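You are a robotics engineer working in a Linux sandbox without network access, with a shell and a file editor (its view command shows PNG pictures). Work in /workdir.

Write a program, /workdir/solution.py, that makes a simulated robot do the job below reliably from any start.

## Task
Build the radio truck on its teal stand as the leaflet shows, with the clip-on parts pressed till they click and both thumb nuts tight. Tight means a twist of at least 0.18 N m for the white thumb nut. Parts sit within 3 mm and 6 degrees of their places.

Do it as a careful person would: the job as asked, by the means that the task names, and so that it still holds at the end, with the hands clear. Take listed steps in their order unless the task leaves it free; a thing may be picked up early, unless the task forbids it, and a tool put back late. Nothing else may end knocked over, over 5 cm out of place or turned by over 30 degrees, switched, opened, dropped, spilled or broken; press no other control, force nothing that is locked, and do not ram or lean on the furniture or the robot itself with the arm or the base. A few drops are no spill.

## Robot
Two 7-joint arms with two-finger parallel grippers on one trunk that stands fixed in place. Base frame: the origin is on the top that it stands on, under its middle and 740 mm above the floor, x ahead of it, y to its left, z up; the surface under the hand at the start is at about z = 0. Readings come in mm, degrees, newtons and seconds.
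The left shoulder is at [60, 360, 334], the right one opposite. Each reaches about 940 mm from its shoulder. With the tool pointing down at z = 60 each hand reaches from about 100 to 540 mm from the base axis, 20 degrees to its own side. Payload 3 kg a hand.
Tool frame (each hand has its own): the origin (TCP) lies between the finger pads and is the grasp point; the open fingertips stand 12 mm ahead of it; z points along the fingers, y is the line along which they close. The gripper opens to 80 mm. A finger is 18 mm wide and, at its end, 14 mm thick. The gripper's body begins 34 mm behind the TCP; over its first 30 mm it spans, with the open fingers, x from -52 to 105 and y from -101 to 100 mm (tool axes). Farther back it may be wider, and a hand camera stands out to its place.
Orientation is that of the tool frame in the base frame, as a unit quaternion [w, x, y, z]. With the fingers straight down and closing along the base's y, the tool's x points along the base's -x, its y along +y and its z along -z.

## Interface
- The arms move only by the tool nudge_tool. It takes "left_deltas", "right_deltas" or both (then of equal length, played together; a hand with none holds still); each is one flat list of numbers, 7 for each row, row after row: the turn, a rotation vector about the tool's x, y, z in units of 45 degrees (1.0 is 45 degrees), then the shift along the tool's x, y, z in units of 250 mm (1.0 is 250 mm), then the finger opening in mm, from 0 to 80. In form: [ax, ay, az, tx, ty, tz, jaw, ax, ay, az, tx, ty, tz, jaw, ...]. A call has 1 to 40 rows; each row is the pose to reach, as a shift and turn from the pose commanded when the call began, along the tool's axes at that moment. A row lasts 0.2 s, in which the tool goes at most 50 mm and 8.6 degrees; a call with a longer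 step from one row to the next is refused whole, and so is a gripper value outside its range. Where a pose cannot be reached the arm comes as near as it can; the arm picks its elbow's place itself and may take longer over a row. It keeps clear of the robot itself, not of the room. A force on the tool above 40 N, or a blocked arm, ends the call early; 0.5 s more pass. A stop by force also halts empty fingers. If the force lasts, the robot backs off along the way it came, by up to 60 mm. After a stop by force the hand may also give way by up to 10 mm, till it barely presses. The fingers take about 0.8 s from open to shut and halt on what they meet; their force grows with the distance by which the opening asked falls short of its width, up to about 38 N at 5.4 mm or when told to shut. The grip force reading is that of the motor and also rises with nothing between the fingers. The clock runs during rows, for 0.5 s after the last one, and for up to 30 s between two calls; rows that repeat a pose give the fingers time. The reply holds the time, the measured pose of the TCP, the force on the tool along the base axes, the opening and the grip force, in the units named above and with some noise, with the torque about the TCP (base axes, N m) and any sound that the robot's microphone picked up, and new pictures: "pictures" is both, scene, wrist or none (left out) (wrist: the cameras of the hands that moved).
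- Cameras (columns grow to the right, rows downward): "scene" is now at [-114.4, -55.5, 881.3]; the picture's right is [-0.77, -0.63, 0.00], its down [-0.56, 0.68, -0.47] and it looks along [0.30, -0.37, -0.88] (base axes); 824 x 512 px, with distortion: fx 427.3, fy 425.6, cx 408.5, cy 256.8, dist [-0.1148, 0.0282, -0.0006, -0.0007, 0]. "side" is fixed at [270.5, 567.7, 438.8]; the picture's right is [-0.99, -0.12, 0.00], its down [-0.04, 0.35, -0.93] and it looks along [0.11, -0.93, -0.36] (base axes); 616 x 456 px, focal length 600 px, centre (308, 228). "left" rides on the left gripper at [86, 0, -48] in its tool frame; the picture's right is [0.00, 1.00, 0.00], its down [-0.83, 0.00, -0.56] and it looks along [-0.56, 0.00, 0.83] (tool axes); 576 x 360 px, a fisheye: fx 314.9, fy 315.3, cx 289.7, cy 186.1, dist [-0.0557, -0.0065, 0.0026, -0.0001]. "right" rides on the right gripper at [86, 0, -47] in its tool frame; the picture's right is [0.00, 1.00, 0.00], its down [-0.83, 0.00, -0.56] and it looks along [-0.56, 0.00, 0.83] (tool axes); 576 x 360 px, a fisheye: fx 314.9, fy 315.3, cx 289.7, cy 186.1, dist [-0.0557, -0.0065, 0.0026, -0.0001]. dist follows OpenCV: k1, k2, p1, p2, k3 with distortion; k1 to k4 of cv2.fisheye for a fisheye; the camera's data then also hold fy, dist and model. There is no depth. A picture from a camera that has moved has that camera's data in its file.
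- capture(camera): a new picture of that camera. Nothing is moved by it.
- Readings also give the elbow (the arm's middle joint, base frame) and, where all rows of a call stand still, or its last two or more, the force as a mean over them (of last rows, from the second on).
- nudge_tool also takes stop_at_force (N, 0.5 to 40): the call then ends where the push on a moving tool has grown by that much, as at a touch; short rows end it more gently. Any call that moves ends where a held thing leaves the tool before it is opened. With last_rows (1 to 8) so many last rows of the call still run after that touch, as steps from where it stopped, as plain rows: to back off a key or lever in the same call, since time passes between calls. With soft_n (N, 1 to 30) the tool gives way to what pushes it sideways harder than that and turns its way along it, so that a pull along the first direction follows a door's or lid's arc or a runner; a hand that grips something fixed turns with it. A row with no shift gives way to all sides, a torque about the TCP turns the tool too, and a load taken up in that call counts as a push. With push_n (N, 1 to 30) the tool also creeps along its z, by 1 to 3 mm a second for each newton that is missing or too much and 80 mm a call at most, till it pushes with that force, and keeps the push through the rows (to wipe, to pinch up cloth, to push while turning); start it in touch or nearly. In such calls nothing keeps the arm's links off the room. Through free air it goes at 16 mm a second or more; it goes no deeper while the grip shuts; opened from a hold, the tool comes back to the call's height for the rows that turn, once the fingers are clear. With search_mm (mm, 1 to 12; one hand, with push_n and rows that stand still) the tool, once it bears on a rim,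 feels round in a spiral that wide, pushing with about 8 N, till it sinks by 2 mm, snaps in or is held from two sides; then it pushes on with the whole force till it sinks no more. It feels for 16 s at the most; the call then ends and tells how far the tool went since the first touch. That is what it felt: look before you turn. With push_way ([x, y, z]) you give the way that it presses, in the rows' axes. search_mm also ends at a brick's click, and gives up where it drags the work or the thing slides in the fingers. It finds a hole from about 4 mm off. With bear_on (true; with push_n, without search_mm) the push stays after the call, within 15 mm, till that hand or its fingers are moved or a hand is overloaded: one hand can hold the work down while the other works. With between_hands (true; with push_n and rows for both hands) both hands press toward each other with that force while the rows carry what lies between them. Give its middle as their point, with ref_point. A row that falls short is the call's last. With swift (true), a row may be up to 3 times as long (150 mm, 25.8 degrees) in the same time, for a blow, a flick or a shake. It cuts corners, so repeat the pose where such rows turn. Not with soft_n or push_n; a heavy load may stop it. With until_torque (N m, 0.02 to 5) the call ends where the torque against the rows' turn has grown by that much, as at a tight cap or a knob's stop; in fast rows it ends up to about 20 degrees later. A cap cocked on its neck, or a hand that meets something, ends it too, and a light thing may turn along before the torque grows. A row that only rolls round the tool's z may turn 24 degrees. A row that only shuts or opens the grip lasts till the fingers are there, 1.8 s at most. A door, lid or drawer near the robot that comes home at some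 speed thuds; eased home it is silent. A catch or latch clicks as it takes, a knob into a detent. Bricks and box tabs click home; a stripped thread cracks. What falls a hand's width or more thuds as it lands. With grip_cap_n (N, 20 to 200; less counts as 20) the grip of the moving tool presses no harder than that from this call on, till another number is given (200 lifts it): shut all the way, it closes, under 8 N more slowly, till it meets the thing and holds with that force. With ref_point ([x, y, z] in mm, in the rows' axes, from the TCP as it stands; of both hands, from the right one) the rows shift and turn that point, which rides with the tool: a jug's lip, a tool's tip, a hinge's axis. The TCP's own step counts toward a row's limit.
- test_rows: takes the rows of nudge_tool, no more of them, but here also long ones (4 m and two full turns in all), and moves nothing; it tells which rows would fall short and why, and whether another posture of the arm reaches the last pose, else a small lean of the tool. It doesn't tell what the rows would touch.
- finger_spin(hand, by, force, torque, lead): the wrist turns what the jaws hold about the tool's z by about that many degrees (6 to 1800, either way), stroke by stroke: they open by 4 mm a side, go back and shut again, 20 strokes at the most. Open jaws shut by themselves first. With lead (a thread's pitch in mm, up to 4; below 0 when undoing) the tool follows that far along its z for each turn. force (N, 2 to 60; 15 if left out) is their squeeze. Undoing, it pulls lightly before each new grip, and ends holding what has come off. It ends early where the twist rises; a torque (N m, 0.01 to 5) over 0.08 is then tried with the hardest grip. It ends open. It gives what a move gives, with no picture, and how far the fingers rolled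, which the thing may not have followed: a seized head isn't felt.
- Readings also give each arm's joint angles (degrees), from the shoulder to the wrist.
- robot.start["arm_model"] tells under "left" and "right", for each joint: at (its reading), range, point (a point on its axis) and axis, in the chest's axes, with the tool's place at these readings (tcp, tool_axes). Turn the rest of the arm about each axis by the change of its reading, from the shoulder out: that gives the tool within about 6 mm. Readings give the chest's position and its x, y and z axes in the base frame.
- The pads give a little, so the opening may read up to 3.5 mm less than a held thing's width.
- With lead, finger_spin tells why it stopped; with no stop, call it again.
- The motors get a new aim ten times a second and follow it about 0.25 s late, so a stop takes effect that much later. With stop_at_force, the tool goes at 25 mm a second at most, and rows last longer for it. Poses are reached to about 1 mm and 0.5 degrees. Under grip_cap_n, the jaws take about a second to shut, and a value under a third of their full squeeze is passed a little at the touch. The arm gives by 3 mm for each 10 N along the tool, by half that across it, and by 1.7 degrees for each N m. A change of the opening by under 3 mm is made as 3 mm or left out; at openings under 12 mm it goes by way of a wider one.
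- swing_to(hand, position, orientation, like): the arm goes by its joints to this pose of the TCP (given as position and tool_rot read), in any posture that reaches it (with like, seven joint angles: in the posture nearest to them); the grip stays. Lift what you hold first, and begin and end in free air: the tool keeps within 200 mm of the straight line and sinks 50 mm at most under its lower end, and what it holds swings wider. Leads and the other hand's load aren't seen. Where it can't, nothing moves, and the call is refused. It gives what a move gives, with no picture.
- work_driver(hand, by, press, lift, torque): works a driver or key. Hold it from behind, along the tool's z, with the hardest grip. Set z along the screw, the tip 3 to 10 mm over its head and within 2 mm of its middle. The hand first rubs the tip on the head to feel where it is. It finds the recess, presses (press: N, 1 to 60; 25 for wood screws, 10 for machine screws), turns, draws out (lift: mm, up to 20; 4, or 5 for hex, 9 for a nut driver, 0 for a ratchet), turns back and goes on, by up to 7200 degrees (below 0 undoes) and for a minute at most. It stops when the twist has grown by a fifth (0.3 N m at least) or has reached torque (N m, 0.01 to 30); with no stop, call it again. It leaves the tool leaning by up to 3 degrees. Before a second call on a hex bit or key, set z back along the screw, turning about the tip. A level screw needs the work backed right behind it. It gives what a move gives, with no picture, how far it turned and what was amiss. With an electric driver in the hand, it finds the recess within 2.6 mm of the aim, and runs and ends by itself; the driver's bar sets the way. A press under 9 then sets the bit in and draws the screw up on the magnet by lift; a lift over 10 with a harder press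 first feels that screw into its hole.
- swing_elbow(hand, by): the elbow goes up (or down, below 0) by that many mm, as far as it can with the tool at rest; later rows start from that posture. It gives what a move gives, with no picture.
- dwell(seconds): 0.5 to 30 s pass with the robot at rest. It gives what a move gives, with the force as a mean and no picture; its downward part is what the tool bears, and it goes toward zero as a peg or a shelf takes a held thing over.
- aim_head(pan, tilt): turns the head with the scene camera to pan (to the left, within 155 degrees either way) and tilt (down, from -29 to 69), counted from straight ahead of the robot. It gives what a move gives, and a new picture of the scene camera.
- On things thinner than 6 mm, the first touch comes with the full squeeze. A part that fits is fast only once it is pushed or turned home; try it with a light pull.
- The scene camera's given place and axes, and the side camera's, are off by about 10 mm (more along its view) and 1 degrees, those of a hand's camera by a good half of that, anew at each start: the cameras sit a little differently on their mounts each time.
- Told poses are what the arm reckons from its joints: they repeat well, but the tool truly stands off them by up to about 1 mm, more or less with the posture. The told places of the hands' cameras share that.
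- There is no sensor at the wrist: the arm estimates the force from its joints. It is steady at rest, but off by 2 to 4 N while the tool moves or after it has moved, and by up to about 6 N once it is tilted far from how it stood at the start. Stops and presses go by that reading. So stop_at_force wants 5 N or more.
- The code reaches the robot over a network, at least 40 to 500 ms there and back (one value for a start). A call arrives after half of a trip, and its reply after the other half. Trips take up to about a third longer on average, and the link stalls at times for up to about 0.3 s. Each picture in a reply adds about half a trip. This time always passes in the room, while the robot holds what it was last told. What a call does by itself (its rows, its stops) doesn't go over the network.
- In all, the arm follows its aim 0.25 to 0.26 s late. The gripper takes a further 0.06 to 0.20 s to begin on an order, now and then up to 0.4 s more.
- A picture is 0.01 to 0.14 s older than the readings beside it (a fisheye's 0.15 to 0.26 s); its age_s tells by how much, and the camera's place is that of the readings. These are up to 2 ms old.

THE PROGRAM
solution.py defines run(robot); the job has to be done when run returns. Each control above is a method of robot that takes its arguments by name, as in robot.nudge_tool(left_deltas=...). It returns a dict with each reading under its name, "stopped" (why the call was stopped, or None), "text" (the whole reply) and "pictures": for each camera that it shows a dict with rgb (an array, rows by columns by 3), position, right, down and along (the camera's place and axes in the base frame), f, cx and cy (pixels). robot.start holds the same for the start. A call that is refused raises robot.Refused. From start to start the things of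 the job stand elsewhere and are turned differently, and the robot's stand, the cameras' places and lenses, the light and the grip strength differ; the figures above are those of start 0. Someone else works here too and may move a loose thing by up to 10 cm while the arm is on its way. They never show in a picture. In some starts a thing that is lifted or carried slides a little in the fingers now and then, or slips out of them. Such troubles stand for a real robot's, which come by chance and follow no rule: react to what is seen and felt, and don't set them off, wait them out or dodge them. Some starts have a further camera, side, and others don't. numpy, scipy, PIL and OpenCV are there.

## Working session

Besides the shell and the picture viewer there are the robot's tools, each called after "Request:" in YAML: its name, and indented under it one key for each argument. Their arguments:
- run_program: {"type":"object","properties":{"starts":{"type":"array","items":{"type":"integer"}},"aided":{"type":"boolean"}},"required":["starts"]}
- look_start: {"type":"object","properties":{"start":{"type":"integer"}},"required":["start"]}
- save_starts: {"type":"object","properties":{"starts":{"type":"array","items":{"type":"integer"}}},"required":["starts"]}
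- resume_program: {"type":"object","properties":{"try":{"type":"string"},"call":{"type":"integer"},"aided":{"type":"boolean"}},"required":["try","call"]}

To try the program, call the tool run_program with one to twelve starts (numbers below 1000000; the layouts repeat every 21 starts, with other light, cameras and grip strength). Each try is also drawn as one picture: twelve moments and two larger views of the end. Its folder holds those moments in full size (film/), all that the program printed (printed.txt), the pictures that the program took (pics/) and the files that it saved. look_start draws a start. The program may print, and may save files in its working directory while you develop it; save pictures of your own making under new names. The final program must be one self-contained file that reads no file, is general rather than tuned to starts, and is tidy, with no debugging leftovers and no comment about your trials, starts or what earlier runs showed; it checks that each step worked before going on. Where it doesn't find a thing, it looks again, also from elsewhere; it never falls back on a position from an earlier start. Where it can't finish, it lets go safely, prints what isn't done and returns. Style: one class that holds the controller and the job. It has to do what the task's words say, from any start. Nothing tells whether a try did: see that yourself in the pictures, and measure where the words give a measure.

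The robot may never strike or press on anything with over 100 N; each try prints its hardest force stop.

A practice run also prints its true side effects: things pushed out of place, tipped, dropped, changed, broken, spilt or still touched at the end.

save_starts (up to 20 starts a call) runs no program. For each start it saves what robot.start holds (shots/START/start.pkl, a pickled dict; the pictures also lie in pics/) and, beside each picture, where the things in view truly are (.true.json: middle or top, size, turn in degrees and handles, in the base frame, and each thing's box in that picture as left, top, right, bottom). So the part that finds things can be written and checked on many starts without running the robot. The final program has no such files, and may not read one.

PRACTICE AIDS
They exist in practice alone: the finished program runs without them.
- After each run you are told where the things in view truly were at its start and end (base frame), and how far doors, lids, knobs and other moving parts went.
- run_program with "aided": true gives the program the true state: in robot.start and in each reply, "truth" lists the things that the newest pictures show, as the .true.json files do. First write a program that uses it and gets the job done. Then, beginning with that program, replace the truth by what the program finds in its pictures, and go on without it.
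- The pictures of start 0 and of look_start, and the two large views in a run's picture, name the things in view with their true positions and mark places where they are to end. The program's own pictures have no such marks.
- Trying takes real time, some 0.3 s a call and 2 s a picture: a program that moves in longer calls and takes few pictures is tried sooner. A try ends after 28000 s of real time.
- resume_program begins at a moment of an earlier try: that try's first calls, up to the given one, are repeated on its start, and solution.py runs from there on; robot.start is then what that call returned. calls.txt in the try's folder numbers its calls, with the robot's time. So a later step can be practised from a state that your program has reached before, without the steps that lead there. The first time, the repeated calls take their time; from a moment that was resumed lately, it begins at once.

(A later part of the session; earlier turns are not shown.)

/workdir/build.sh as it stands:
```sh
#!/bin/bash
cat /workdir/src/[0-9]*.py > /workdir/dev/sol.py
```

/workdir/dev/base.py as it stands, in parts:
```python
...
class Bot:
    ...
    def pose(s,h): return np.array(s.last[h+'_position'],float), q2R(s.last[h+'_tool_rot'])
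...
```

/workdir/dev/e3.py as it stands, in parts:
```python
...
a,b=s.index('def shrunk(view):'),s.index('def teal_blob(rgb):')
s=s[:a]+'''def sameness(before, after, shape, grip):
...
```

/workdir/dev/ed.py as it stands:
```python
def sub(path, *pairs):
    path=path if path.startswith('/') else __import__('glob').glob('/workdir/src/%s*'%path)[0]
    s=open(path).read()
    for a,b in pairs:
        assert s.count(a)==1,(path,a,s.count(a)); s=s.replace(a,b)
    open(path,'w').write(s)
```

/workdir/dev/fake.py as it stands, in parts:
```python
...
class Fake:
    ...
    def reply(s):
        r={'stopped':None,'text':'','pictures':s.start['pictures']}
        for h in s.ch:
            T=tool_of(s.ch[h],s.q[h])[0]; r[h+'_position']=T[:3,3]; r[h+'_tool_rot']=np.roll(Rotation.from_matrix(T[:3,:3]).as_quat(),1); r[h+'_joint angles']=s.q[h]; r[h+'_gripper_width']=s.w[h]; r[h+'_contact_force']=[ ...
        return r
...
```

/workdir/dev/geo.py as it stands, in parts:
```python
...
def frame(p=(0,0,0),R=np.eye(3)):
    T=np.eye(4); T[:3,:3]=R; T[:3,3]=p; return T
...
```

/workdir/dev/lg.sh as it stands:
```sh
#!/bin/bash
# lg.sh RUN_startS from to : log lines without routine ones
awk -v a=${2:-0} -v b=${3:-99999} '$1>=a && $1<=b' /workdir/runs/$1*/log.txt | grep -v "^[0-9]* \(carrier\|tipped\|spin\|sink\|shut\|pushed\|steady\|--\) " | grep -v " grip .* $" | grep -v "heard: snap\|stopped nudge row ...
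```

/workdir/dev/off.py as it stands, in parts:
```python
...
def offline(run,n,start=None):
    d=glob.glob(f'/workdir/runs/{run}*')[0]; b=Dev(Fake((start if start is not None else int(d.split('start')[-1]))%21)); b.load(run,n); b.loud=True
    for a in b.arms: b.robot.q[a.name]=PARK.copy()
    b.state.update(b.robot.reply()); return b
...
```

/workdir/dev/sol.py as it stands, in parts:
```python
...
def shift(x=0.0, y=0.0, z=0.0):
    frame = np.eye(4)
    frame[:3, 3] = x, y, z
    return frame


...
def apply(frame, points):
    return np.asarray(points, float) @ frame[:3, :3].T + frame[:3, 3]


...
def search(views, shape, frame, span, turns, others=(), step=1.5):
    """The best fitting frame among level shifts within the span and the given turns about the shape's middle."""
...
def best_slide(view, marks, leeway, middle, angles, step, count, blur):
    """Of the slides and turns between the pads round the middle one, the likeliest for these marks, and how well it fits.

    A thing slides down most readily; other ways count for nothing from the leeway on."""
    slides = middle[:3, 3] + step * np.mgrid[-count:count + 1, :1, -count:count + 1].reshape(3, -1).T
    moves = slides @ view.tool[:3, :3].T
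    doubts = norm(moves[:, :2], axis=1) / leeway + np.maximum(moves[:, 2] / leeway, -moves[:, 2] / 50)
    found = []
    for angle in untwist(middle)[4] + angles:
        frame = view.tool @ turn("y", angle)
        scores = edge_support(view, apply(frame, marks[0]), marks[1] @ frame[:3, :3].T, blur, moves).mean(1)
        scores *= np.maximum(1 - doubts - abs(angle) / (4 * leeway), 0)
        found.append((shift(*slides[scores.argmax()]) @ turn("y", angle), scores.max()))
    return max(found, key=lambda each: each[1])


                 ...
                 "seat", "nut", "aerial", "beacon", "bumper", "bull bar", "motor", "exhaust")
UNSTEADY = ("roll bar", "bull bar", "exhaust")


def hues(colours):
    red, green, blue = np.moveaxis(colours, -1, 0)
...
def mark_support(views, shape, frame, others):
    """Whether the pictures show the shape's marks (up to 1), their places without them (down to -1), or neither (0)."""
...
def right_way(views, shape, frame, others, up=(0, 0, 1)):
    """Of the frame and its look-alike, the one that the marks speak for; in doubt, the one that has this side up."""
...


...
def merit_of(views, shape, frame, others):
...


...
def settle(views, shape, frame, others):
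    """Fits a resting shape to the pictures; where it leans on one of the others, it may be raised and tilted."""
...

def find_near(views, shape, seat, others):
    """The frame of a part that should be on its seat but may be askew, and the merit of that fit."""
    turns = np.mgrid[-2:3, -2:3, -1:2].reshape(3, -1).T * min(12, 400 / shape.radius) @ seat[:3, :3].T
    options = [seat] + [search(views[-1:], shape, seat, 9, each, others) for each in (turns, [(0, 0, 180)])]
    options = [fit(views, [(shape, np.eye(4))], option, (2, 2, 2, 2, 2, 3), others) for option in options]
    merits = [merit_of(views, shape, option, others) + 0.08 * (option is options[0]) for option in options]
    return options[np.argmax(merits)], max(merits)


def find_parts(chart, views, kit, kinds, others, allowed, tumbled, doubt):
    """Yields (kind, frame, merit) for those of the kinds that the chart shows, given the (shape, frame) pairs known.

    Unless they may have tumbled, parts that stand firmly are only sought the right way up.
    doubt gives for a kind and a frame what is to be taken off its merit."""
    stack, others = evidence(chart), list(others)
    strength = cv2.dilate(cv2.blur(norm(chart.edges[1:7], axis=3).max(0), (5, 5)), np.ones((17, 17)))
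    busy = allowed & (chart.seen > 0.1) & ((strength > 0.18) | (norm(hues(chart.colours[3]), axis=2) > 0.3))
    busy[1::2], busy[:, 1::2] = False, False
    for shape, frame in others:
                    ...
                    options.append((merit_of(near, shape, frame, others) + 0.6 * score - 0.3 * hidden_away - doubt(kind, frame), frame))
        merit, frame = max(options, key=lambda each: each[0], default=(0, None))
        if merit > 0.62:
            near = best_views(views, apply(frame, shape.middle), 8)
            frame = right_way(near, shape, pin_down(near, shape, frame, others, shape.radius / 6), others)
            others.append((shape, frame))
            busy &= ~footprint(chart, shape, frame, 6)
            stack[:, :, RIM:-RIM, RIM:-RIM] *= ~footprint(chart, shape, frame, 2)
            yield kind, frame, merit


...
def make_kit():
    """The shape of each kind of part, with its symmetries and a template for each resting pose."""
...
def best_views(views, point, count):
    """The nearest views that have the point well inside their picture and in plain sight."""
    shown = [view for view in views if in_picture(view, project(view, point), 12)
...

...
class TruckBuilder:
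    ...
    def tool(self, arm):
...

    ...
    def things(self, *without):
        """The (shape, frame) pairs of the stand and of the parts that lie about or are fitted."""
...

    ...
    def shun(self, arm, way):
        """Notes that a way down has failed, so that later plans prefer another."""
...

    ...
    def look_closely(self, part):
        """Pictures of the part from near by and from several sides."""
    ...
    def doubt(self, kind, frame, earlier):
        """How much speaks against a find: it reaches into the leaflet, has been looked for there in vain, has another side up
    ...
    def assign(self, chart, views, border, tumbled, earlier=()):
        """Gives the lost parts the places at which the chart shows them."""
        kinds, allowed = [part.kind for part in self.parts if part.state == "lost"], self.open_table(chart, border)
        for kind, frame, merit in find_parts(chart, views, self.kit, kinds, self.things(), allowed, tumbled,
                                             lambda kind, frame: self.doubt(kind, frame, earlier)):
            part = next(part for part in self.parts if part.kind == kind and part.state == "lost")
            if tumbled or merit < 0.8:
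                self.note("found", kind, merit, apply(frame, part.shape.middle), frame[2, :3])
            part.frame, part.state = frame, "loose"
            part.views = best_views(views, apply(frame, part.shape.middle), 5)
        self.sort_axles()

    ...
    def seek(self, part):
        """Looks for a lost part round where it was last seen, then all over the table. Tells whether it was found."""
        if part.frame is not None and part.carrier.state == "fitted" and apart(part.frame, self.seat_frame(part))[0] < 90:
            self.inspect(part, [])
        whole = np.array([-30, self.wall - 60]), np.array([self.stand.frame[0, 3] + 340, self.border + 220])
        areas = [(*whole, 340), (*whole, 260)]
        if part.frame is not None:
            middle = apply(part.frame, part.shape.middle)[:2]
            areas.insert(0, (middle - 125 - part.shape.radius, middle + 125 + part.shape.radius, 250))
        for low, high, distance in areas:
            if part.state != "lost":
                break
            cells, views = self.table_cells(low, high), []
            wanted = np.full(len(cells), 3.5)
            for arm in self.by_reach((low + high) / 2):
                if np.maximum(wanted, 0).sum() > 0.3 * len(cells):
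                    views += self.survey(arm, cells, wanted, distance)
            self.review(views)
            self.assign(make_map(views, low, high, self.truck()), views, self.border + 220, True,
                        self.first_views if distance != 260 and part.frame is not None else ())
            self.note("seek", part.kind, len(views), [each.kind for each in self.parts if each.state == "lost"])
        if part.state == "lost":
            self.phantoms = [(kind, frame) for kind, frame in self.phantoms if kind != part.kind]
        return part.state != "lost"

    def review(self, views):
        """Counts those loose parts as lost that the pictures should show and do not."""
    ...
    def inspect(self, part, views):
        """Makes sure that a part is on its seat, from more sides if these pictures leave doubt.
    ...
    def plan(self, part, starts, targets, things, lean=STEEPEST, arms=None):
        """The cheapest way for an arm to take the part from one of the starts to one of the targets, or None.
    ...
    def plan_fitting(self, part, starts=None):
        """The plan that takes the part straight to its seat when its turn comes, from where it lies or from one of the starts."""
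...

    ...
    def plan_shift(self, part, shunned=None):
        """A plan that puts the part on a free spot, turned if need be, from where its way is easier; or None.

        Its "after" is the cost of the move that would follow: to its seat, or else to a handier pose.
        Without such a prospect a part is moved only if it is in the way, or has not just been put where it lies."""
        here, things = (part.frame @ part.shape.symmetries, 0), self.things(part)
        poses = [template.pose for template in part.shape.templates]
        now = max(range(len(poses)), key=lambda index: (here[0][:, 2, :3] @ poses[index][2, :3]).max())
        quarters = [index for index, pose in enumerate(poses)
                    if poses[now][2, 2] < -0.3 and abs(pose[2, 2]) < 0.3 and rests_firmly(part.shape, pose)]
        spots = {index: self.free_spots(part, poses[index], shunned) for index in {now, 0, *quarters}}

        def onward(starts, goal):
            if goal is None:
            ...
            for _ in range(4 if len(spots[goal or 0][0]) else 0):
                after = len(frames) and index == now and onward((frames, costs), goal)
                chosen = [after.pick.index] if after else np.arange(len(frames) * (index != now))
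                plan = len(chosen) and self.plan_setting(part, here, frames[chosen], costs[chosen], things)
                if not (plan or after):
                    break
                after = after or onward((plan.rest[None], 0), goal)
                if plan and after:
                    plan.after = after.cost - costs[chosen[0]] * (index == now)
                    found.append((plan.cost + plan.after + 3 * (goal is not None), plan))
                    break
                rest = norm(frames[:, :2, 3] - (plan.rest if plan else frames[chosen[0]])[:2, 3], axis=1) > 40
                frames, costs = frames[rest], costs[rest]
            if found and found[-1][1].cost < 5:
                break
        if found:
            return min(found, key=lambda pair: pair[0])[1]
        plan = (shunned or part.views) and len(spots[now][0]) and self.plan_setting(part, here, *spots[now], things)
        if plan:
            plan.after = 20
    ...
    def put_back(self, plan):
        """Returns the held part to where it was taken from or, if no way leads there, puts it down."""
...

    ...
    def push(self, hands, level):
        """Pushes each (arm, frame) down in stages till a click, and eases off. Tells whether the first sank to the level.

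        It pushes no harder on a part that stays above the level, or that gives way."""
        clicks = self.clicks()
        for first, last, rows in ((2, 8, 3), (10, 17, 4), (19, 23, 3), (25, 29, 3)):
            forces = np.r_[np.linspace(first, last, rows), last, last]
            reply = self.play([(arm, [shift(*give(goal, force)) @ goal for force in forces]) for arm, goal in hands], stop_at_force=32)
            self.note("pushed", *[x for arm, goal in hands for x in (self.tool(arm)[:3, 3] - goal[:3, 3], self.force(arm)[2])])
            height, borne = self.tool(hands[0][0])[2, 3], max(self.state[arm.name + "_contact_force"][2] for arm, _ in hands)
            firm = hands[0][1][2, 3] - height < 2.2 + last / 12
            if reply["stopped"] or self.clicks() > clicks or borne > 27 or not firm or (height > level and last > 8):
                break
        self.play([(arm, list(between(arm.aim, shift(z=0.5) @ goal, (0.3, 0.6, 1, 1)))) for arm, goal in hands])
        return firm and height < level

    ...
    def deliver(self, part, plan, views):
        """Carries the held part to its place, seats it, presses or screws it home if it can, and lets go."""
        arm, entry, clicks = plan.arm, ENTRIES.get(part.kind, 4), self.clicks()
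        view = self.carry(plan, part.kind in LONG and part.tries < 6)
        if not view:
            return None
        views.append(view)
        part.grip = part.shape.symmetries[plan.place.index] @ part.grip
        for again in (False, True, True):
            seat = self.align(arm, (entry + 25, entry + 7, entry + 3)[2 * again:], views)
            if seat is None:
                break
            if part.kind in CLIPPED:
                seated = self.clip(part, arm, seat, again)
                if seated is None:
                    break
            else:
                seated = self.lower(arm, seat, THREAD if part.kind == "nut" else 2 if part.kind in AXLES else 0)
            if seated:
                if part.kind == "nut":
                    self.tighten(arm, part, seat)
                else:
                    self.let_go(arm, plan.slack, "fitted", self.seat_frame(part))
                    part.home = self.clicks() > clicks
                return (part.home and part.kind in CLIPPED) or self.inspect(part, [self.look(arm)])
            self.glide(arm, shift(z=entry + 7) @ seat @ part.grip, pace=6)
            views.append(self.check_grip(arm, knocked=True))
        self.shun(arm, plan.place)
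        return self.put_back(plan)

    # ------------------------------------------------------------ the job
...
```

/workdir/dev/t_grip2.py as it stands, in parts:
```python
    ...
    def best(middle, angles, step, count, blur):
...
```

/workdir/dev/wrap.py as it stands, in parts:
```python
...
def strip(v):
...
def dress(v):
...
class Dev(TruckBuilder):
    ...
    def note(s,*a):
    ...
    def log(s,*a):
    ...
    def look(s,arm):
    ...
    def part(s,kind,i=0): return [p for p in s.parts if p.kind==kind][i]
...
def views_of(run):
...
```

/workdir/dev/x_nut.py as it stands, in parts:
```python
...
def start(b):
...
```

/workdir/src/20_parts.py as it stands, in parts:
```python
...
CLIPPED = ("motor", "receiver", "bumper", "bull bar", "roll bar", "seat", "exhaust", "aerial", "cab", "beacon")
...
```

```bash
cd /workdir/dev; cat > t_bea.py <<'EOF'
from wrap import *
import sys,time
kit=make_kit(); sh=kit['beacon']
def rivals(views,frame,others):
    out=[]
    spot=shift(*apply(frame,sh.middle)[:2])
    for t in sh.templates:
        f=search(views,sh,spot@t.pose,4.5,np.outer(t.turns,(0,0,1)),others)
        f=settle(views,sh,f,others)
        c=[(merit_of(views,sh,g,others),mark_support(views,sh,g,others)) for g in (f,f@sh.look_alike)]
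        out.append(c)
    return out
print([(t.pose[2,:3].round(2),len(t.turns)) for t in sh.templates])
for run in sys.argv[1:]:
    vs=views_of(run); L=open(glob.glob(f'/workdir/runs/{run}*')[0]+'/log.txt').read().split('\n')
    ns=[int(l.split()[0]) for l in L if ' place beacon' in l]
    for n in ns[:int(os.environ.get('N',6))]:
        v=dress([v for v in vs if v.n==n][-1])
        bs=[(T,st) for k,T,st in v.things if k=='beacon' and st=='loose']
        if not bs: continue
        T=min(bs,key=lambda b:norm(b[0][:3,3]-v.tool[:3,3]))[0]
        others=[(kit[k],F) for k,F,st in v.things if F is not T and norm(F[:3,3]-T[:3,3])<200]
        t=time.time(); r=rivals([v],T,others)
        print(run,n,'d',int(norm(v.frame[:3,3]-T[:3,3])),'up',T[2,2].round(1),' | '.join(' '.join('%.2f/%.2f'%x for x in c) for c in r),'%.1fs'%(time.time()-t),flush=True)
EOF
sed -i '1i import os' t_bea.py; N=22 ../py t_bea.py 076_start127 2>&1 | cut -c1-200;  ../py t_bea.py 076_start122 076_start124 076_start139 076_start136 075_start130 075_start133 075_start138 075_start141 075_start144 075_start121 2>&1 | cut -c1-200
```

```text
[(array([-0.,  0.,  1.]), 1), (array([1., 0., 0.]), 24), (array([-0.,  0., -1.]), 1)]
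076_start127 159 d 181 up 1.0 0.73/0.00 0.42/-0.29 | 0.46/-0.12 0.37/0.00 | 0.55/-0.33 0.53/0.00 0.1s
076_start127 161 d 126 up 1.0 0.75/0.00 0.36/-0.28 | 0.62/-0.33 0.45/0.00 | 0.55/-0.33 0.53/0.00 0.1s
076_start127 1020 d 201 up 1.0 1.11/0.00 0.82/-0.33 | 0.66/-0.33 0.54/0.00 | 0.85/-0.33 0.98/0.00 0.1s
076_start127 1022 d 133 up 1.0 1.02/0.00 0.57/-0.33 | 0.89/0.00 0.70/-0.30 | 0.84/-0.33 0.82/0.00 0.1s
076_start127 1047 d 181 up 1.0 0.91/0.00 0.56/-0.33 | 0.53/-0.19 0.42/0.00 | 0.65/-0.33 0.69/0.00 0.1s
076_start127 1049 d 127 up 1.0 0.89/0.00 0.49/-0.31 | 0.74/-0.33 0.57/0.00 | 0.69/-0.33 0.55/0.00 0.1s
076_start127 1085 d 199 up 1.0 0.71/0.00 0.56/-0.33 | 0.76/-0.15 0.72/0.00 | 0.63/-0.33 0.68/0.00 0.2s
076_start127 1087 d 139 up 1.0 0.61/0.00 0.37/-0.33 | 0.70/-0.02 0.60/0.00 | 0.51/-0.33 0.49/0.00 0.2s
076_start127 1102 d 240 up 1.0 1.02/0.00 0.88/-0.33 | 0.82/-0.30 0.73/0.00 | 0.95/-0.33 0.94/0.00 0.2s
076_start127 1105 d 200 up 1.0 0.89/0.00 0.71/-0.33 | 0.74/-0.30 0.60/0.00 | 0.84/-0.33 0.78/0.00 0.2s
076_start127 1107 d 138 up 1.0 0.83/0.00 0.57/-0.33 | 0.82/-0.05 0.70/0.00 | 0.73/-0.33 0.70/0.00 0.2s
076_start127 1216 d 222 up 1.0 1.01/0.00 0.83/-0.33 | 0.83/-0.17 0.84/0.00 | 0.89/-0.33 0.87/0.00 0.2s
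076_start127 1218 d 146 up 1.0 0.86/0.00 0.64/-0.33 | 0.92/0.23 0.80/0.00 | 0.76/-0.33 0.75/0.00 0.2s
076_start127 1324 d 214 up 1.0 0.93/0.00 0.79/-0.33 | 0.77/-0.30 0.80/0.00 | 0.83/-0.33 0.78/0.00 0.2s
076_start127 1326 d 138 up 1.0 0.86/0.00 0.60/-0.33 | 0.87/-0.13 0.72/0.00 | 0.72/-0.33 0.74/0.00 0.2s
076_start127 1434 d 222 up 1.0 1.00/0.00 0.82/-0.33 | 0.82/-0.33 0.63/0.00 | 0.87/-0.33 1.04/0.00 0.2s
076_start127 1436 d 146 up 1.0 0.88/0.00 0.64/-0.30 | 0.89/0.09 0.76/0.00 | 0.72/-0.31 0.69/0.00 0.2s
076_start127 1540 d 222 up 1.0 0.89/0.00 0.70/-0.33 | 0.82/-0.33 0.79/0.00 | 0.77/-0.33 0.85/0.00 0.2s
076_start127 1542 d 146 up 1.0 0.73/0.00 0.50/-0.33 | 0.86/-0.10 0.77/0.00 | 0.62/-0.33 0.64/0.00 0.2s
076_start127 1603 d 221 up 1.0 0.77/0.00 0.66/-0.33 | 0.44/-0.33 0.35/0.00 | 0.71/-0.33 0.81/0.00 0.2s
076_start127 1605 d 144 up 1.0 0.64/0.00 0.43/-0.32 | 0.76/-0.08 0.64/0.00 | 0.48/-0.33 0.45/0.00 0.2s
076_start127 1655 d 221 up 1.0 0.55/0.00 0.51/-0.33 | 0.71/-0.31 0.57/0.00 | 0.44/-0.33 0.55/0.00 0.2s
[(array([-0.,  0.,  1.]), 1), (array([1., 0., 0.]), 24), (array([-0.,  0., -1.]), 1)]
076_start122 154 d 190 up 1.0 0.91/0.00 0.69/-0.33 | 0.52/-0.19 0.50/0.00 | 0.73/-0.33 0.67/0.00 0.1s
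076_start122 156 d 123 up 1.0 0.90/0.00 0.54/-0.31 | 0.76/-0.33 0.66/0.00 | 0.67/-0.33 0.70/0.00 0.1s
076_start122 808 d 200 up 1.0 0.89/0.00 0.73/-0.33 | 0.54/-0.13 0.52/0.00 | 0.75/-0.33 0.76/0.00 0.1s
076_start122 810 d 134 up 1.0 0.66/0.00 0.39/-0.19 | 0.63/-0.33 0.44/0.00 | 0.52/-0.28 0.54/0.00 0.1s
076_start122 835 d 189 up 1.0 1.06/0.00 0.89/-0.33 | 0.68/-0.30 0.55/0.00 | 0.84/-0.33 0.94/0.00 0.1s
076_start122 837 d 122 up 1.0 0.99/0.00 0.62/-0.30 | 0.90/0.00 0.66/-0.33 | 0.78/-0.33 0.71/0.00 0.1s
076_start124 902 d 205 up 1.0 1.03/0.00 0.79/-0.33 | 0.57/-0.09 0.60/0.00 | 0.89/-0.33 0.85/0.00 0.1s
076_start124 904 d 139 up 1.0 0.98/0.00 0.50/-0.25 | 0.85/-0.33 0.67/0.00 | 0.79/-0.33 0.72/0.00 0.1s
076_start124 929 d 240 up 1.0 1.08/0.00 0.86/-0.33 | 0.67/-0.26 0.53/0.00 | 0.86/-0.33 1.00/0.00 0.1s
076_start124 931 d 147 up 1.0 1.06/0.00 0.67/-0.33 | 0.46/-0.33 0.39/0.00 | 0.71/-0.33 1.03/0.00 0.1s
076_start124 949 d 205 up 1.0 1.03/0.00 0.77/-0.33 | 0.63/-0.26 0.61/0.00 | 0.87/-0.33 0.87/0.00 0.1s
076_start124 951 d 138 up 1.0 0.92/0.00 0.49/-0.25 | 0.80/0.00 0.56/-0.27 | 0.74/-0.33 0.63/0.00 0.1s
076_start139 948 d 215 up 1.0 1.03/0.00 0.88/-0.33 | 0.59/-0.22 0.55/0.00 | 0.89/-0.33 0.93/0.00 0.2s
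076_start139 950 d 149 up 1.0 0.92/0.00 0.65/-0.32 | 0.85/-0.33 0.72/0.00 | 0.82/-0.33 0.66/0.00 0.2s
076_start139 974 d 198 up 1.0 0.97/0.00 0.68/-0.33 | 0.52/-0.21 0.46/0.00 | 0.70/-0.33 0.73/0.00 0.1s
076_start139 976 d 129 up 1.0 0.91/0.00 0.46/-0.33 | 0.68/-0.33 0.64/0.00 | 0.71/-0.33 0.66/0.00 0.1s
076_start136 1217 d 222 up 1.0 1.03/0.00 0.74/-0.33 | 0.61/-0.11 0.56/0.00 | 0.88/-0.33 0.93/0.00 0.1s
076_start136 1219 d 119 up 1.0 0.86/0.00 0.48/-0.15 | 0.80/0.00 0.60/-0.33 | 0.64/-0.29 0.69/0.00 0.1s
076_start136 1241 d 192 up 1.0 0.89/0.00 0.61/-0.33 | 0.56/-0.25 0.49/0.00 | 0.76/-0.33 0.70/0.00 0.2s
076_start136 1243 d 127 up 1.0 0.98/0.00 0.50/-0.25 | 0.83/-0.33 0.64/0.00 | 0.77/-0.33 0.65/0.00 0.2s
075_start130 326 d 196 up 1.0 1.03/0.00 0.74/-0.30 | 0.63/-0.23 0.60/0.00 | 0.82/-0.33 0.81/0.00 0.1s
075_start130 328 d 130 up 1.0 0.92/0.00 0.51/-0.21 | 0.82/-0.33 0.69/0.00 | 0.70/-0.33 0.58/0.00 0.1s
075_start130 1109 d 222 up 1.0 1.09/0.00 0.88/-0.33 | 0.53/-0.29 0.43/0.00 | 0.75/-0.33 0.94/0.00 0.2s
075_start130 1111 d 143 up 1.0 0.94/0.00 0.65/-0.33 | 0.49/-0.26 0.42/0.00 | 0.61/-0.33 0.63/0.00 0.2s
075_start130 1134 d 199 up 1.0 1.07/0.00 0.81/-0.33 | 0.61/-0.30 0.56/0.00 | 0.88/-0.33 0.94/0.00 0.1s
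075_start130 1136 d 130 up 1.0 0.99/0.00 0.56/-0.27 | 0.73/-0.33 0.73/0.00 | 0.85/-0.33 0.68/0.00 0.1s
075_start133 779 d 182 up 1.0 0.97/0.00 0.68/-0.33 | 0.64/-0.17 0.65/0.00 | 0.80/-0.33 0.79/0.00 0.1s
075_start133 781 d 119 up 1.0 0.84/0.00 0.51/-0.22 | 0.85/0.00 0.60/-0.33 | 0.59/-0.33 0.58/0.00 0.1s
075_start133 807 d 234 up 1.0 1.18/0.00 0.94/-0.33 | 0.52/-0.33 0.47/0.00 | 0.84/-0.33 1.00/0.00 0.2s
075_start133 809 d 155 up 1.0 0.79/0.00 0.66/-0.25 | 0.47/-0.26 0.37/0.00 | 0.63/-0.31 0.83/0.00 0.2s
075_start138 144 d 194 up 1.0 0.66/0.00 0.46/-0.32 | 0.37/-0.17 0.36/0.00 | 0.57/-0.33 0.53/0.00 0.1s
075_start138 146 d 128 up 1.0 0.60/0.00 0.40/-0.26 | 0.49/-0.33 0.42/0.00 | 0.46/-0.33 0.43/0.00 0.1s
075_start138 984 d 195 up 1.0 0.80/0.00 0.59/-0.33 | 0.47/-0.12 0.43/0.00 | 0.59/-0.33 0.55/0.00 0.1s
075_start138 986 d 127 up 1.0 0.79/0.00 0.44/-0.33 | 0.68/0.00 0.47/-0.22 | 0.58/-0.33 0.53/0.00 0.1s
075_start138 1011 d 247 up 1.0 0.75/0.00 0.63/-0.27 | 0.47/-0.22 0.34/0.00 | 0.68/-0.31 0.74/0.00 0.1s
075_start138 1013 d 155 up 1.0 0.80/0.00 0.65/-0.27 | 0.39/-0.26 0.28/0.00 | 0.69/-0.28 0.84/0.00 0.1s
075_start141 1049 d 197 up 1.0 1.06/0.00 0.85/-0.33 | 0.54/0.07 0.58/0.00 | 0.87/-0.33 0.82/0.00 0.2s
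075_start141 1051 d 130 up 1.0 1.01/0.00 0.52/-0.33 | 0.71/-0.33 0.64/0.00 | 0.72/-0.33 0.49/0.00 0.2s
075_start141 1072 d 197 up 1.0 0.98/0.00 0.77/-0.33 | 0.56/-0.02 0.52/0.00 | 0.88/-0.33 0.86/0.00 0.1s
075_start141 1074 d 130 up 1.0 0.92/0.00 0.48/-0.30 | 0.86/0.00 0.61/-0.29 | 0.69/-0.33 0.64/0.00 0.1s
075_start144 823 d 195 up 1.0 0.91/0.00 0.60/-0.33 | 0.50/-0.10 0.46/0.00 | 0.66/-0.33 0.64/0.00 0.1s
075_start144 825 d 128 up 1.0 0.89/0.00 0.47/-0.33 | 0.74/0.00 0.48/-0.27 | 0.65/-0.33 0.68/0.00 0.1s
075_start144 846 d 195 up 1.0 0.92/0.00 0.70/-0.33 | 0.50/-0.21 0.45/0.00 | 0.72/-0.33 0.70/0.00 0.1s
075_start144 848 d 127 up 1.0 0.82/0.00 0.53/-0.33 | 0.72/-0.33 0.55/0.00 | 0.67/-0.33 0.66/0.00 0.2s
075_start121 1095 d 190 up 1.0 1.01/0.00 0.73/-0.33 | 0.59/-0.23 0.54/0.00 | 0.81/-0.33 0.77/0.00 0.1s
075_start121 1097 d 136 up 1.0 0.87/0.00 0.53/-0.33 | 0.74/-0.33 0.57/0.00 | 0.70/-0.33 0.67/0.00 0.1s
075_start121 1120 d 208 up 1.0 0.98/0.00 0.66/-0.33 | 0.63/-0.26 0.47/0.00 | 0.79/-0.33 0.76/0.00 0.2s
075_start121 1122 d 140 up 1.0 0.93/0.00 0.52/-0.33 | 0.74/-0.33 0.62/0.00 | 0.66/-0.33 0.55/0.00 0.2s
```

```bash
cd /workdir/dev; grep -n "def look_closely" -A14 ../src/50_robot.py; cat > t_bea2.py <<'EOF'
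import os
from wrap import *
import sys,time
kit=make_kit(); sh=kit['beacon']
def rivals(views,frame,others):
    out=[]
    spot=shift(*apply(frame,sh.middle)[:2])
    for t in sh.templates:
        f=search(views,sh,spot@t.pose,4.5,np.outer(t.turns,(0,0,1)),others)
        f=settle(views,sh,f,others)
        c=[(merit_of(views,sh,g,others),mark_support(views,sh,g,others)) for g in (f,f@sh.look_alike)]
        out.append(c)
    return out
def go(run,vs,a,b,ref):
    v=[v for v in vs if v.n==ref][-1]
    for T in [T for k,T,st in v.things if k=='beacon' and st=='loose']:
        others=[(kit[k],F) for k,F,st in v.things if F is not T and norm(F[:3,3]-T[:3,3])<200]
        w=best_views([dress(v) for v in vs if a<=v.n<=b],apply(T,sh.middle),8)
        if not w: continue
        t=time.time(); r=rivals(w,T,others)
        print(run,a,b,len(w),'d',[int(norm(v.frame[:3,3]-T[:3,3])) for v in w[:3]],'up',T[2,2].round(1),' | '.join(' '.join('%.2f/%.2f'%x for x in c) for c in r),'%.1fs'%(time.time()-t),flush=True)
vs=views_of('076_start127')
go('127',vs,1057,1081,1085); go('127',vs,1090,1102,1102); go('127',vs,1090,1107,1107);go('127',vs,1057,1087,1087)
for run in ['076_start127','076_start122','076_start124','075_start130','075_start138','075_start141']:
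    vs=views_of(run); ref=[v for v in vs if any(k=='beacon' for k,_,_ in v.things)][0].n
    go(run,vs,0,ref-1,ref)
for f in sorted(glob.glob('/workdir/runs/0[6-7]*/log.txt')):
    for l in open(f):
        if 'found beacon' in l and '127' not in f:
            n=int(l.split()[0]); run=f.split('/')[-2]; print(l.strip())
            try:
                vs=views_of(run); go(run,vs,n-26,n,[v.n for v in vs if v.n>n][0])
            except Exception as e: print(e)
EOF
../py t_bea2.py 2>&1 | cut -c1-200
```

```text
317:    def look_closely(self, part):
318-        """Pictures of the part from near by and from several sides."""
319-        target, views = apply(part.frame, part.shape.middle), []
320-        for distance in (max(175, 235 - target[2]), 270):
321-            for arm in self.by_reach(target):
322-                for posture in self.circle(arm, target, distance, 4) if len(views) < 3 else ():
323-                    arm.jaw = 80.0
324-                    if self.travel(arm, posture):
325-                        views.append(self.look(arm))
326-        return views
327-
328-    def calibrate(self, arm):
329-        """Finds how the hand's camera sits, and where the stand is, from pictures of the stand taken from all round."""
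330-        views, shape = [], self.stand.shape
331-        for distance in (235, 275, 315):
127 1057 1081 8 d [245, 249, 256] up 1.0 0.79/0.00 0.79/-0.80 | 0.82/-0.46 0.75/-0.45 | 0.77/-0.80 0.79/0.00 1.5s
127 1090 1102 4 d [239, 240, 239] up 1.0 0.68/0.00 0.66/-0.67 | 0.84/-0.12 0.75/-0.20 | 0.67/-0.67 0.72/0.00 0.6s
127 1090 1107 6 d [138, 200, 239] up 1.0 0.67/0.00 0.62/-0.75 | 0.71/-0.20 0.68/-0.20 | 0.61/-0.75 0.65/0.00 1.0s
127 1057 1087 8 d [139, 199, 245] up 1.0 0.70/0.00 0.70/-0.80 | 0.72/-0.56 0.68/-0.40 | 0.69/-0.79 0.67/0.00 1.5s
076_start127 0 90 8 d [301, 319, 328] up 1.0 0.66/0.00 0.51/-0.78 | 0.45/-0.38 0.43/-0.67 | 0.51/-0.78 0.67/0.00 0.7s
076_start127 0 90 8 d [201, 245, 258] up 1.0 0.33/0.00 0.28/-0.75 | 0.31/-0.57 0.28/-0.49 | 0.30/-0.66 0.29/0.00 1.0s
076_start122 0 85 8 d [283, 305, 316] up 1.0 0.44/0.00 0.34/-0.71 | 0.30/-0.65 0.24/-0.39 | 0.34/-0.77 0.39/0.00 0.9s
076_start122 0 85 8 d [214, 250, 251] up 1.0 0.43/0.00 0.38/-0.67 | 0.34/-0.60 0.32/-0.48 | 0.38/-0.59 0.42/0.00 1.0s
076_start124 0 90 8 d [263, 274, 346] up 1.0 0.67/0.00 0.59/-0.80 | 0.47/-0.60 0.42/0.00 | 0.58/-0.80 0.67/0.00 0.7s
076_start124 0 90 8 d [276, 284, 299] up 1.0 0.43/0.00 0.38/-0.72 | 0.33/-0.52 0.29/-0.58 | 0.41/-0.72 0.38/0.00 0.8s
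075_start130 0 127 8 d [215, 223, 243] up 1.0 0.36/0.00 0.32/-0.74 | 0.30/-0.66 0.26/-0.44 | 0.31/-0.75 0.33/0.00 0.9s
075_start130 0 127 8 d [207, 217, 252] up 1.0 0.41/0.00 0.39/-0.74 | 0.33/-0.64 0.29/-0.56 | 0.38/-0.75 0.38/0.00 0.8s
075_start138 0 90 8 d [209, 233, 247] up 1.0 0.32/0.00 0.27/-0.71 | 0.28/-0.64 0.24/-0.61 | 0.27/-0.73 0.26/0.00 0.8s
075_start138 0 90 8 d [284, 288, 347] up 1.0 0.49/0.00 0.45/-0.68 | 0.40/-0.68 0.35/0.00 | 0.46/-0.68 0.49/0.00 0.6s
075_start141 0 89 8 d [318, 337, 339] up 1.0 0.71/0.00 0.62/-0.72 | 0.51/-0.37 0.42/-0.47 | 0.62/-0.75 0.72/0.00 0.7s
075_start141 0 89 8 d [260, 265, 292] up 1.0 0.56/0.00 0.41/-0.73 | 0.39/-0.44 0.36/-0.48 | 0.42/-0.78 0.37/0.00 0.8s
237 found beacon 1.15 [424.0 -13.4 7.0] [1.0 0.0 0.0]
060_start4 211 237 8 d [234, 234, 233] up 0.0 0.71/0.00 0.65/-0.79 | 0.83/0.46 0.73/-0.39 | 0.67/-0.79 0.70/0.00 0.8s
060_start4 211 237 5 d [237, 259, 299] up 1.0 1.02/0.00 0.89/-0.71 | 0.67/-0.35 0.60/0.00 | 0.90/-0.71 1.02/0.00 0.4s
1825 found beacon 1.31 [426.0 -225.9 7.3] [-0.0 -0.0 1.0]
070_start58 1799 1825 7 d [226, 341, 348] up 1.0 0.85/0.00 0.69/-0.58 | 0.60/-0.17 0.55/0.00 | 0.73/-0.58 0.87/0.00 1.0s
070_start58 1799 1825 8 d [222, 230, 235] up 1.0 0.91/0.00 0.67/-0.80 | 0.51/-0.63 0.51/0.00 | 0.65/-0.80 0.88/0.00 1.3s
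1908 found beacon 1.48 [423.7 -214.0 7.5] [-0.0 -0.0 1.0]
070_start58 1882 1908 4 d [297, 325, 344] up 1.0 0.90/0.00 0.78/-0.60 | 0.66/-0.13 0.62/0.00 | 0.80/-0.60 0.81/0.00 0.6s
070_start58 1882 1908 8 d [224, 231, 239] up 1.0 0.99/0.00 0.80/-0.80 | 0.48/-0.59 0.42/-0.46 | 0.76/-0.80 0.97/0.00 1.4s
1889 found beacon 1.42 [390.0 170.5 7.8] [0.0 -0.0 1.0]
070_start59 1863 1889 6 d [355, 375, 424] up 1.0 0.76/0.00 0.71/-0.75 | 0.59/-0.37 0.56/-0.33 | 0.69/-0.75 0.72/0.00 0.6s
070_start59 1863 1889 6 d [360, 374, 422] up 1.0 0.74/0.00 0.72/-0.74 | 0.63/-0.65 0.60/0.00 | 0.73/-0.75 0.71/0.00 0.5s
2223 found beacon 1.35 [390.1 170.3 7.9] [0.0 0.0 1.0]
070_start59 2197 2223 7 d [316, 359, 380] up 1.0 0.64/0.00 0.56/-0.77 | 0.43/-0.41 0.40/-0.48 | 0.55/-0.77 0.65/0.00 0.8s
070_start59 2197 2223 4 d [310, 334, 345] up 1.0 0.85/0.00 0.72/-0.67 | 0.57/-0.40 0.50/-0.32 | 0.73/-0.67 0.85/0.00 0.3s
362 found beacon 1.24 [434.7 -265.0 7.8] [-0.0 -0.0 1.0]
073_start109 336 362 7 d [267, 292, 294] up 1.0 0.86/0.00 0.70/-0.78 | 0.57/-0.15 0.51/-0.38 | 0.69/-0.78 0.84/0.00 0.8s
073_start109 336 362 4 d [240, 301, 402] up 1.0 0.88/0.00 0.76/-0.67 | 0.58/-0.48 0.53/0.00 | 0.75/-0.67 0.83/0.00 0.4s
```

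```bash
cd /workdir/dev; cat > e77.py <<'EOF'
from ed import sub
sub('75_',
('''        It pushes no harder on a part that stays above the level, or that gives way."""
        clicks = self.clicks()
''','''        It follows a part that settles, but pushes no harder on one that stays above the level or that gives way."""
        clicks, (presser, start) = self.clicks(), hands[0]
'''),
('''            height, borne = self.tool(hands[0][0])[2, 3], max(self.state[arm.name + "_contact_force"][2] for arm, _ in hands)
            firm = hands[0][1][2, 3] - height < 2.2 + last / 12
            if reply["stopped"] or self.clicks() > clicks or borne > 27 or not firm or (height > level and last > 8):
                break
''','''            height, borne = self.tool(presser)[2, 3], max(self.state[arm.name + "_contact_force"][2] for arm, _ in hands)
            firm = start[2, 3] - height < 2.2 + last / 12
            if reply["stopped"] or self.clicks() > clicks or borne > 27 or not firm or (height > level and last > 8):
                break
            hands[0] = presser, shift(z=min(0, height + 0.4 - start[2, 3])) @ start
'''))
sub('60_',
('''        found = []
        for index, goal in dict.fromkeys(routes):''','''        found, turnings = [], {}
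        for index, goal in dict.fromkeys(routes):'''),
('''                    plan.after = after.cost - costs[chosen[0]] * (index == now)
                    found.append((plan.cost + plan.after + 3 * (goal is not None), plan))
                    break
''','''                    follows = after.cost - costs[chosen[0]] * (index == now)
                    needless = index == now and goal in turnings and turnings[goal].cost + 1 < follows
                    found.append((plan.cost + follows + 3 * (goal is not None), turnings[goal] if needless else plan))
                    found[-1][1].after = follows
                    break
                if index != now:
                    turnings.setdefault(index, plan)
'''),
('''        Its "after" is the cost of the move that would follow: to its seat, or else to a handier pose.
''','''        Its "after" is the cost of the move that would follow: to its seat, or else to a handier pose.
        A part that is as easily turned to that pose from where it lies is turned at once.
'''))
sub('35_',
('''def find_near(views''','''def best_pose(views, shape, frame, others):
    """Of all the ways in which a shape could rest on this spot of the table, the one that fits the pictures best."""
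    spot = shift(*apply(frame, shape.middle)[:2])
    options = [search(views, shape, spot @ each.pose, 4.5, np.outer(each.turns, (0, 0, 1)), others) for each in shape.templates]
    options = [settle(views, shape, option, others) for option in options]
    return right_way(views, shape, max(options, key=lambda option: merit_of(views, shape, option, others)), others)


def find_near(views'''),
('''UNSTEADY = ("roll bar", "bull bar", "exhaust")
''','''UNSTEADY = ("roll bar", "bull bar", "exhaust")
# Parts that look much the same standing and lying.
STUBBY = ("beacon",)
'''))
sub('55_',
('''            self.note("seek", part.kind, len(views), [each.kind for each in self.parts if each.state == "lost"])
''','''            self.note("seek", part.kind, len(views), [each.kind for each in self.parts if each.state == "lost"])
            if part.state == "loose" and part.kind in STUBBY:
                part.views = self.look_closely(part) or part.views
                part.frame = best_pose(part.views, part.shape, part.frame, self.things(part))
                self.note("pose", len(part.views), apply(part.frame, part.shape.middle), part.frame[2, :3])
'''),
('''        for kind, frame, merit in find_parts(chart, views, self.kit, kinds, self.things(), allowed, tumbled,
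                                             lambda kind, frame: self.doubt(kind, frame, earlier)):
''','''        for kind, frame in find_parts(chart, views, self.kit, kinds, self.things(), allowed, tumbled,
                                      lambda kind, frame: self.doubt(kind, frame, earlier)):
'''),
('''            if tumbled or merit < 0.8:
                self.note("found", kind, merit, apply(frame, part.shape.middle), frame[2, :3])
''','''            if tumbled:
                self.note("found", kind, merit_of(views, part.shape, frame, self.things()), apply(frame, part.shape.middle), frame[2, :3])
'''))
sub('35_',('yield kind, frame, merit','yield kind, frame'),('Yields (kind, frame, merit) for','Yields (kind, frame) for'))
sub('75_',
('''        self.shun(arm, plan.place)
        return self.put_back(plan)''','''        self.shun(arm, plan.place)
        self.put_back(plan)
        part.state = "lost" if part.kind in STUBBY else part.state'''),
('''        if not view:
            return None
''','''        if not view:
            return
'''),
('''                return (part.home and part.kind in CLIPPED) or self.inspect(part, [self.look(arm)])
''','''                if not (part.home and part.kind in CLIPPED):
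                    self.inspect(part, [self.look(arm)])
                return
'''))
EOF
../py e77.py; cd ..; ./build.sh; grep -n "find_parts" src/*.py dev/wrap.py | cut -c1-150; cd dev; cat > t_c132.py <<'EOF'
from off import *
import time
for n in (629,663):
    b=offline('076_start132',n)
    p=[x for x in b.parts if x.kind=='bull bar'][0]
    t=time.time(); s=b.plan_shift(p); print(n,s.cost,s.after,s.rest[:3,3],s.rest[2,:3],time.time()-t)
p.frame=s.rest
for i in range(3):
    f=b.plan_fitting(p); s=b.plan_shift(p); print('fit',f and f.cost,'shift',s and (s.cost,s.after,s.rest[:3,3],s.rest[2,:3]))
    if not s or (f and s.after>f.cost-0.8): break
    p.frame=s.rest
vs=views_of('076_start127'); kit=b.kit; sh=kit['beacon']
v=[v for v in vs if v.n==1102][-1]; T=[T for k,T,st in v.things if k=='beacon' and st=='loose'][0]
print(best_pose([dress(v) for v in vs if 1090<=v.n<=1102],sh,T,[(kit[k],F) for k,F,st in v.things if F is not T]))
EOF
../py t_c132.py 2>&1 | cut -c1-200 | head -20; W=130 ./lg.sh 076_start136 | grep -v "same\|clear\|pecks" | head -70
```

```text
src/35_detect.py:222:def find_parts(chart, views, kit, kinds, others, allowed, tumbled, doubt):
src/55_find.py:33:        for kind, frame in find_parts(chart, views, self.kit, kinds, self.things(), allowed, tumbled,
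629 0.7438659859877418 7.847119320239992 [375.9  -15.5   11.07] [ 0.84  0.   -0.55] 11.231944561004639
663 5.445123994120815 7.5575560864124105 [321.19  13.05   0.1 ] [-0.  0.  1.] 11.273829460144043
fit None shift (np.float64(1.2266415248650775), np.float64(7.297609516961233), array([430.  , -34.15,   0.1 ]), array([-0.,  0.,  1.]))
fit 7.297609516961233 shift (np.float64(0.8696910140668115), np.float64(7.288952120569862), array([385.  ,  -4.15,   0.1 ]), array([-0.,  0.,  1.]))
[[  0.    -0.48   0.88 426.83]
 [ -0.    -0.88  -0.48 -39.87]
 [  1.    -0.    -0.     7.2 ]
 [  0.     0.     0.     1.  ]]
21 mount left [-4.9 -0.6 1.8 -0.2 0.2 -0.1] [324.7 0.8 -0.2] [0.63 2284]
72 mount right [-0.1 -10.1 7.7 -0.9 0.5 -0.2] [323.6 -0.4 0.5] [0.61 2238]
84 found motor 0.74 [283.7 254.1 10.1] [-0.0 -0.0 1.0]
84 gears [0.40 -0.45]
84 shift plain axle left 0.26 0.00 [145.00 -142.88]
91 place plain axle 0.12 [5.7 6.6 -0.0 -0.0 -0.0 -2.3] 1
122 found plain axle 1.21 [414.8 95.3 27.9] [-0.0 0.0 1.0]
122 gears [0.40 -0.71]
122 seek plain axle 14 []
122 shift plain axle left 0.27 0.03 [160.00 -157.88]
142 shift seat right 0.66 0.13 [430.00 -278.88]
162 shift bull bar right 0.49 2.53 [411.16 -367.88]
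178 shift roll bar right 3.25 4.23 [370.55 -467.90]
198 shift exhaust right 0.77 2.70 [426.90 182.57]
202 place exhaust 0.49 [0.2 0.1 -0.0 0.1 -0.0 0.0] 6
216 shift chassis left 4.68 0.73 [265.00 -262.88]
222 place chassis 0.48 [-0.1 1.1 -0.3 0.0 0.2 -0.2] 6
238 == chassis left 0.46 [-20 0 14 0 0 0] 8.00 4.00 [0 0]
249 place chassis 0.48 [1.3 0.4 -0.0 0.0 -0.2 -0.1] 1
295 review plain axle 0.46
295 found chassis 0.91 [265.3 -264.8 32.0] [-0.0 -0.0 1.0]
295 gears [0.40 0.00]
295 seek chassis 19 []
295 == chassis left 0.67 [-36 0 14 0 0 0] 8.00 4.00 [0 0]
309 place chassis 0.44 [-0.4 0.1 -0.2 0.0 -0.2 -0.1] 6
329 shift motor right 0.72 1.51 [458.35 109.26]
349 == motor left 1.51 [8 3 20 0 0 0] 8.00 2.00 [0 0]
386 == battery left 1.30 [-16 0 20 -13 0 180] 8.00 4.00 [7 7]
398 SLID [0.0 1.7 -3.0]
409 shift receiver right 1.85 0.38 [280.00 247.12]
424 SLID [0.4 1.3 0.0]
429 == receiver right 0.38 [0 0 17 0 0 0] 8.00 4.00 [0 0]
454 == geared axle right 0.94 [0 -44 4 6 6 -90] 8.00 4.00 [7 7]
483 == plain axle left 0.03 [0 43 4 0 0 90] 8.00 4.00 [0 0]
514 shift bumper left 0.91 1.12 [260.65 -262.88]
532 == bumper left 1.12 [-13 0 16 -25 0 178] 8.00 4.00 [15 15]
535 place bumper 0.40 [-1.6 -0.4 0.0 -0.0 0.0 -1.1] 1
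563 found bumper 0.91 [266.1 -262.5 6.7] [-0.0 -0.0 1.0]
563 seek bumper 12 []
563 == bumper left 1.07 [-13 0 16 -25 0 178] 8.00 4.00 [15 15]
565 place bumper 0.38 [0.0 -0.0 0.1 0.0 0.0 0.2] 6
567 place bumper 0.41 [0.0 0.2 0.1 -0.0 0.0 -0.4] 7
596 == bull bar right 2.54 [16 0 11 0 56 0] 8.00 4.00 [33 56]
632 == body left 0.13 [10 0 17 0 0 0] 8.00 4.00 [0 0]
642 inspect battery 2.77 0.81 [-0.2 0.4 2.6 0.5 0.0 -0.4]
670 == spare wheel left 0.38 [0 0 17 0 0 0] 8.00 4.00 [0 0]
704 == nut right 0.43 [0 0 15 0 0 180] 8.00 4.00 [0 0]
748 shift nut left 1.85
757   short left [54.5 -224.4 80.0] [0.2 -0.2 39.8] 0.13 [62 31 26 124 -87 23 103] [(row 3: the arm would meet the robot's body; s
759 shift nut left 3.13
763   short left [-32.7 -258.3 121.4] [-0.2 0.6 81.0] 0.20 [67 31 29 119 -91 22 98] [(row 1: the arm would meet the robot's body; 
764 shift nut left 2.48
771 drag nut [146.82 39.34] [-0.7 2.3 5.7]
772 dragged [146.8 39.3 -0.0] [-0.9 0.6 1.3]
797 seek nut 10 [nut]
861 found nut 1.33 [17.2 -259.1 7.4] [0.0 0.0 1.0]
861 seek nut 28 []
861 shift nut left 3.16
863 shift nut left 4.65
875 drag nut [-14.49 54.09] [-0.6 4.1 8.9]
876 dragged [-14.5 54.1 -0.0] [0.5 -2.4 0.7]
890 found nut 1.68 [17.1 -256.6 6.9] [0.0 -0.0 1.0]
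890 seek nut 4 []
890 shift nut left 4.57
895 no plan nut [17.1 -256.6 0.1] [0.0 -0.0 1.0]
898 shift nut right 3.34
907 drag nut [0.00 8.00] [1.8 1.7 5.3]
908 dragged [-0.0 8.0 -0.0] [-0.9 3.5 2.9]
926 found nut 1.65 [16.7 -253.6 7.1] [-0.0 -0.0 1.0]
926 seek nut 5 []
```

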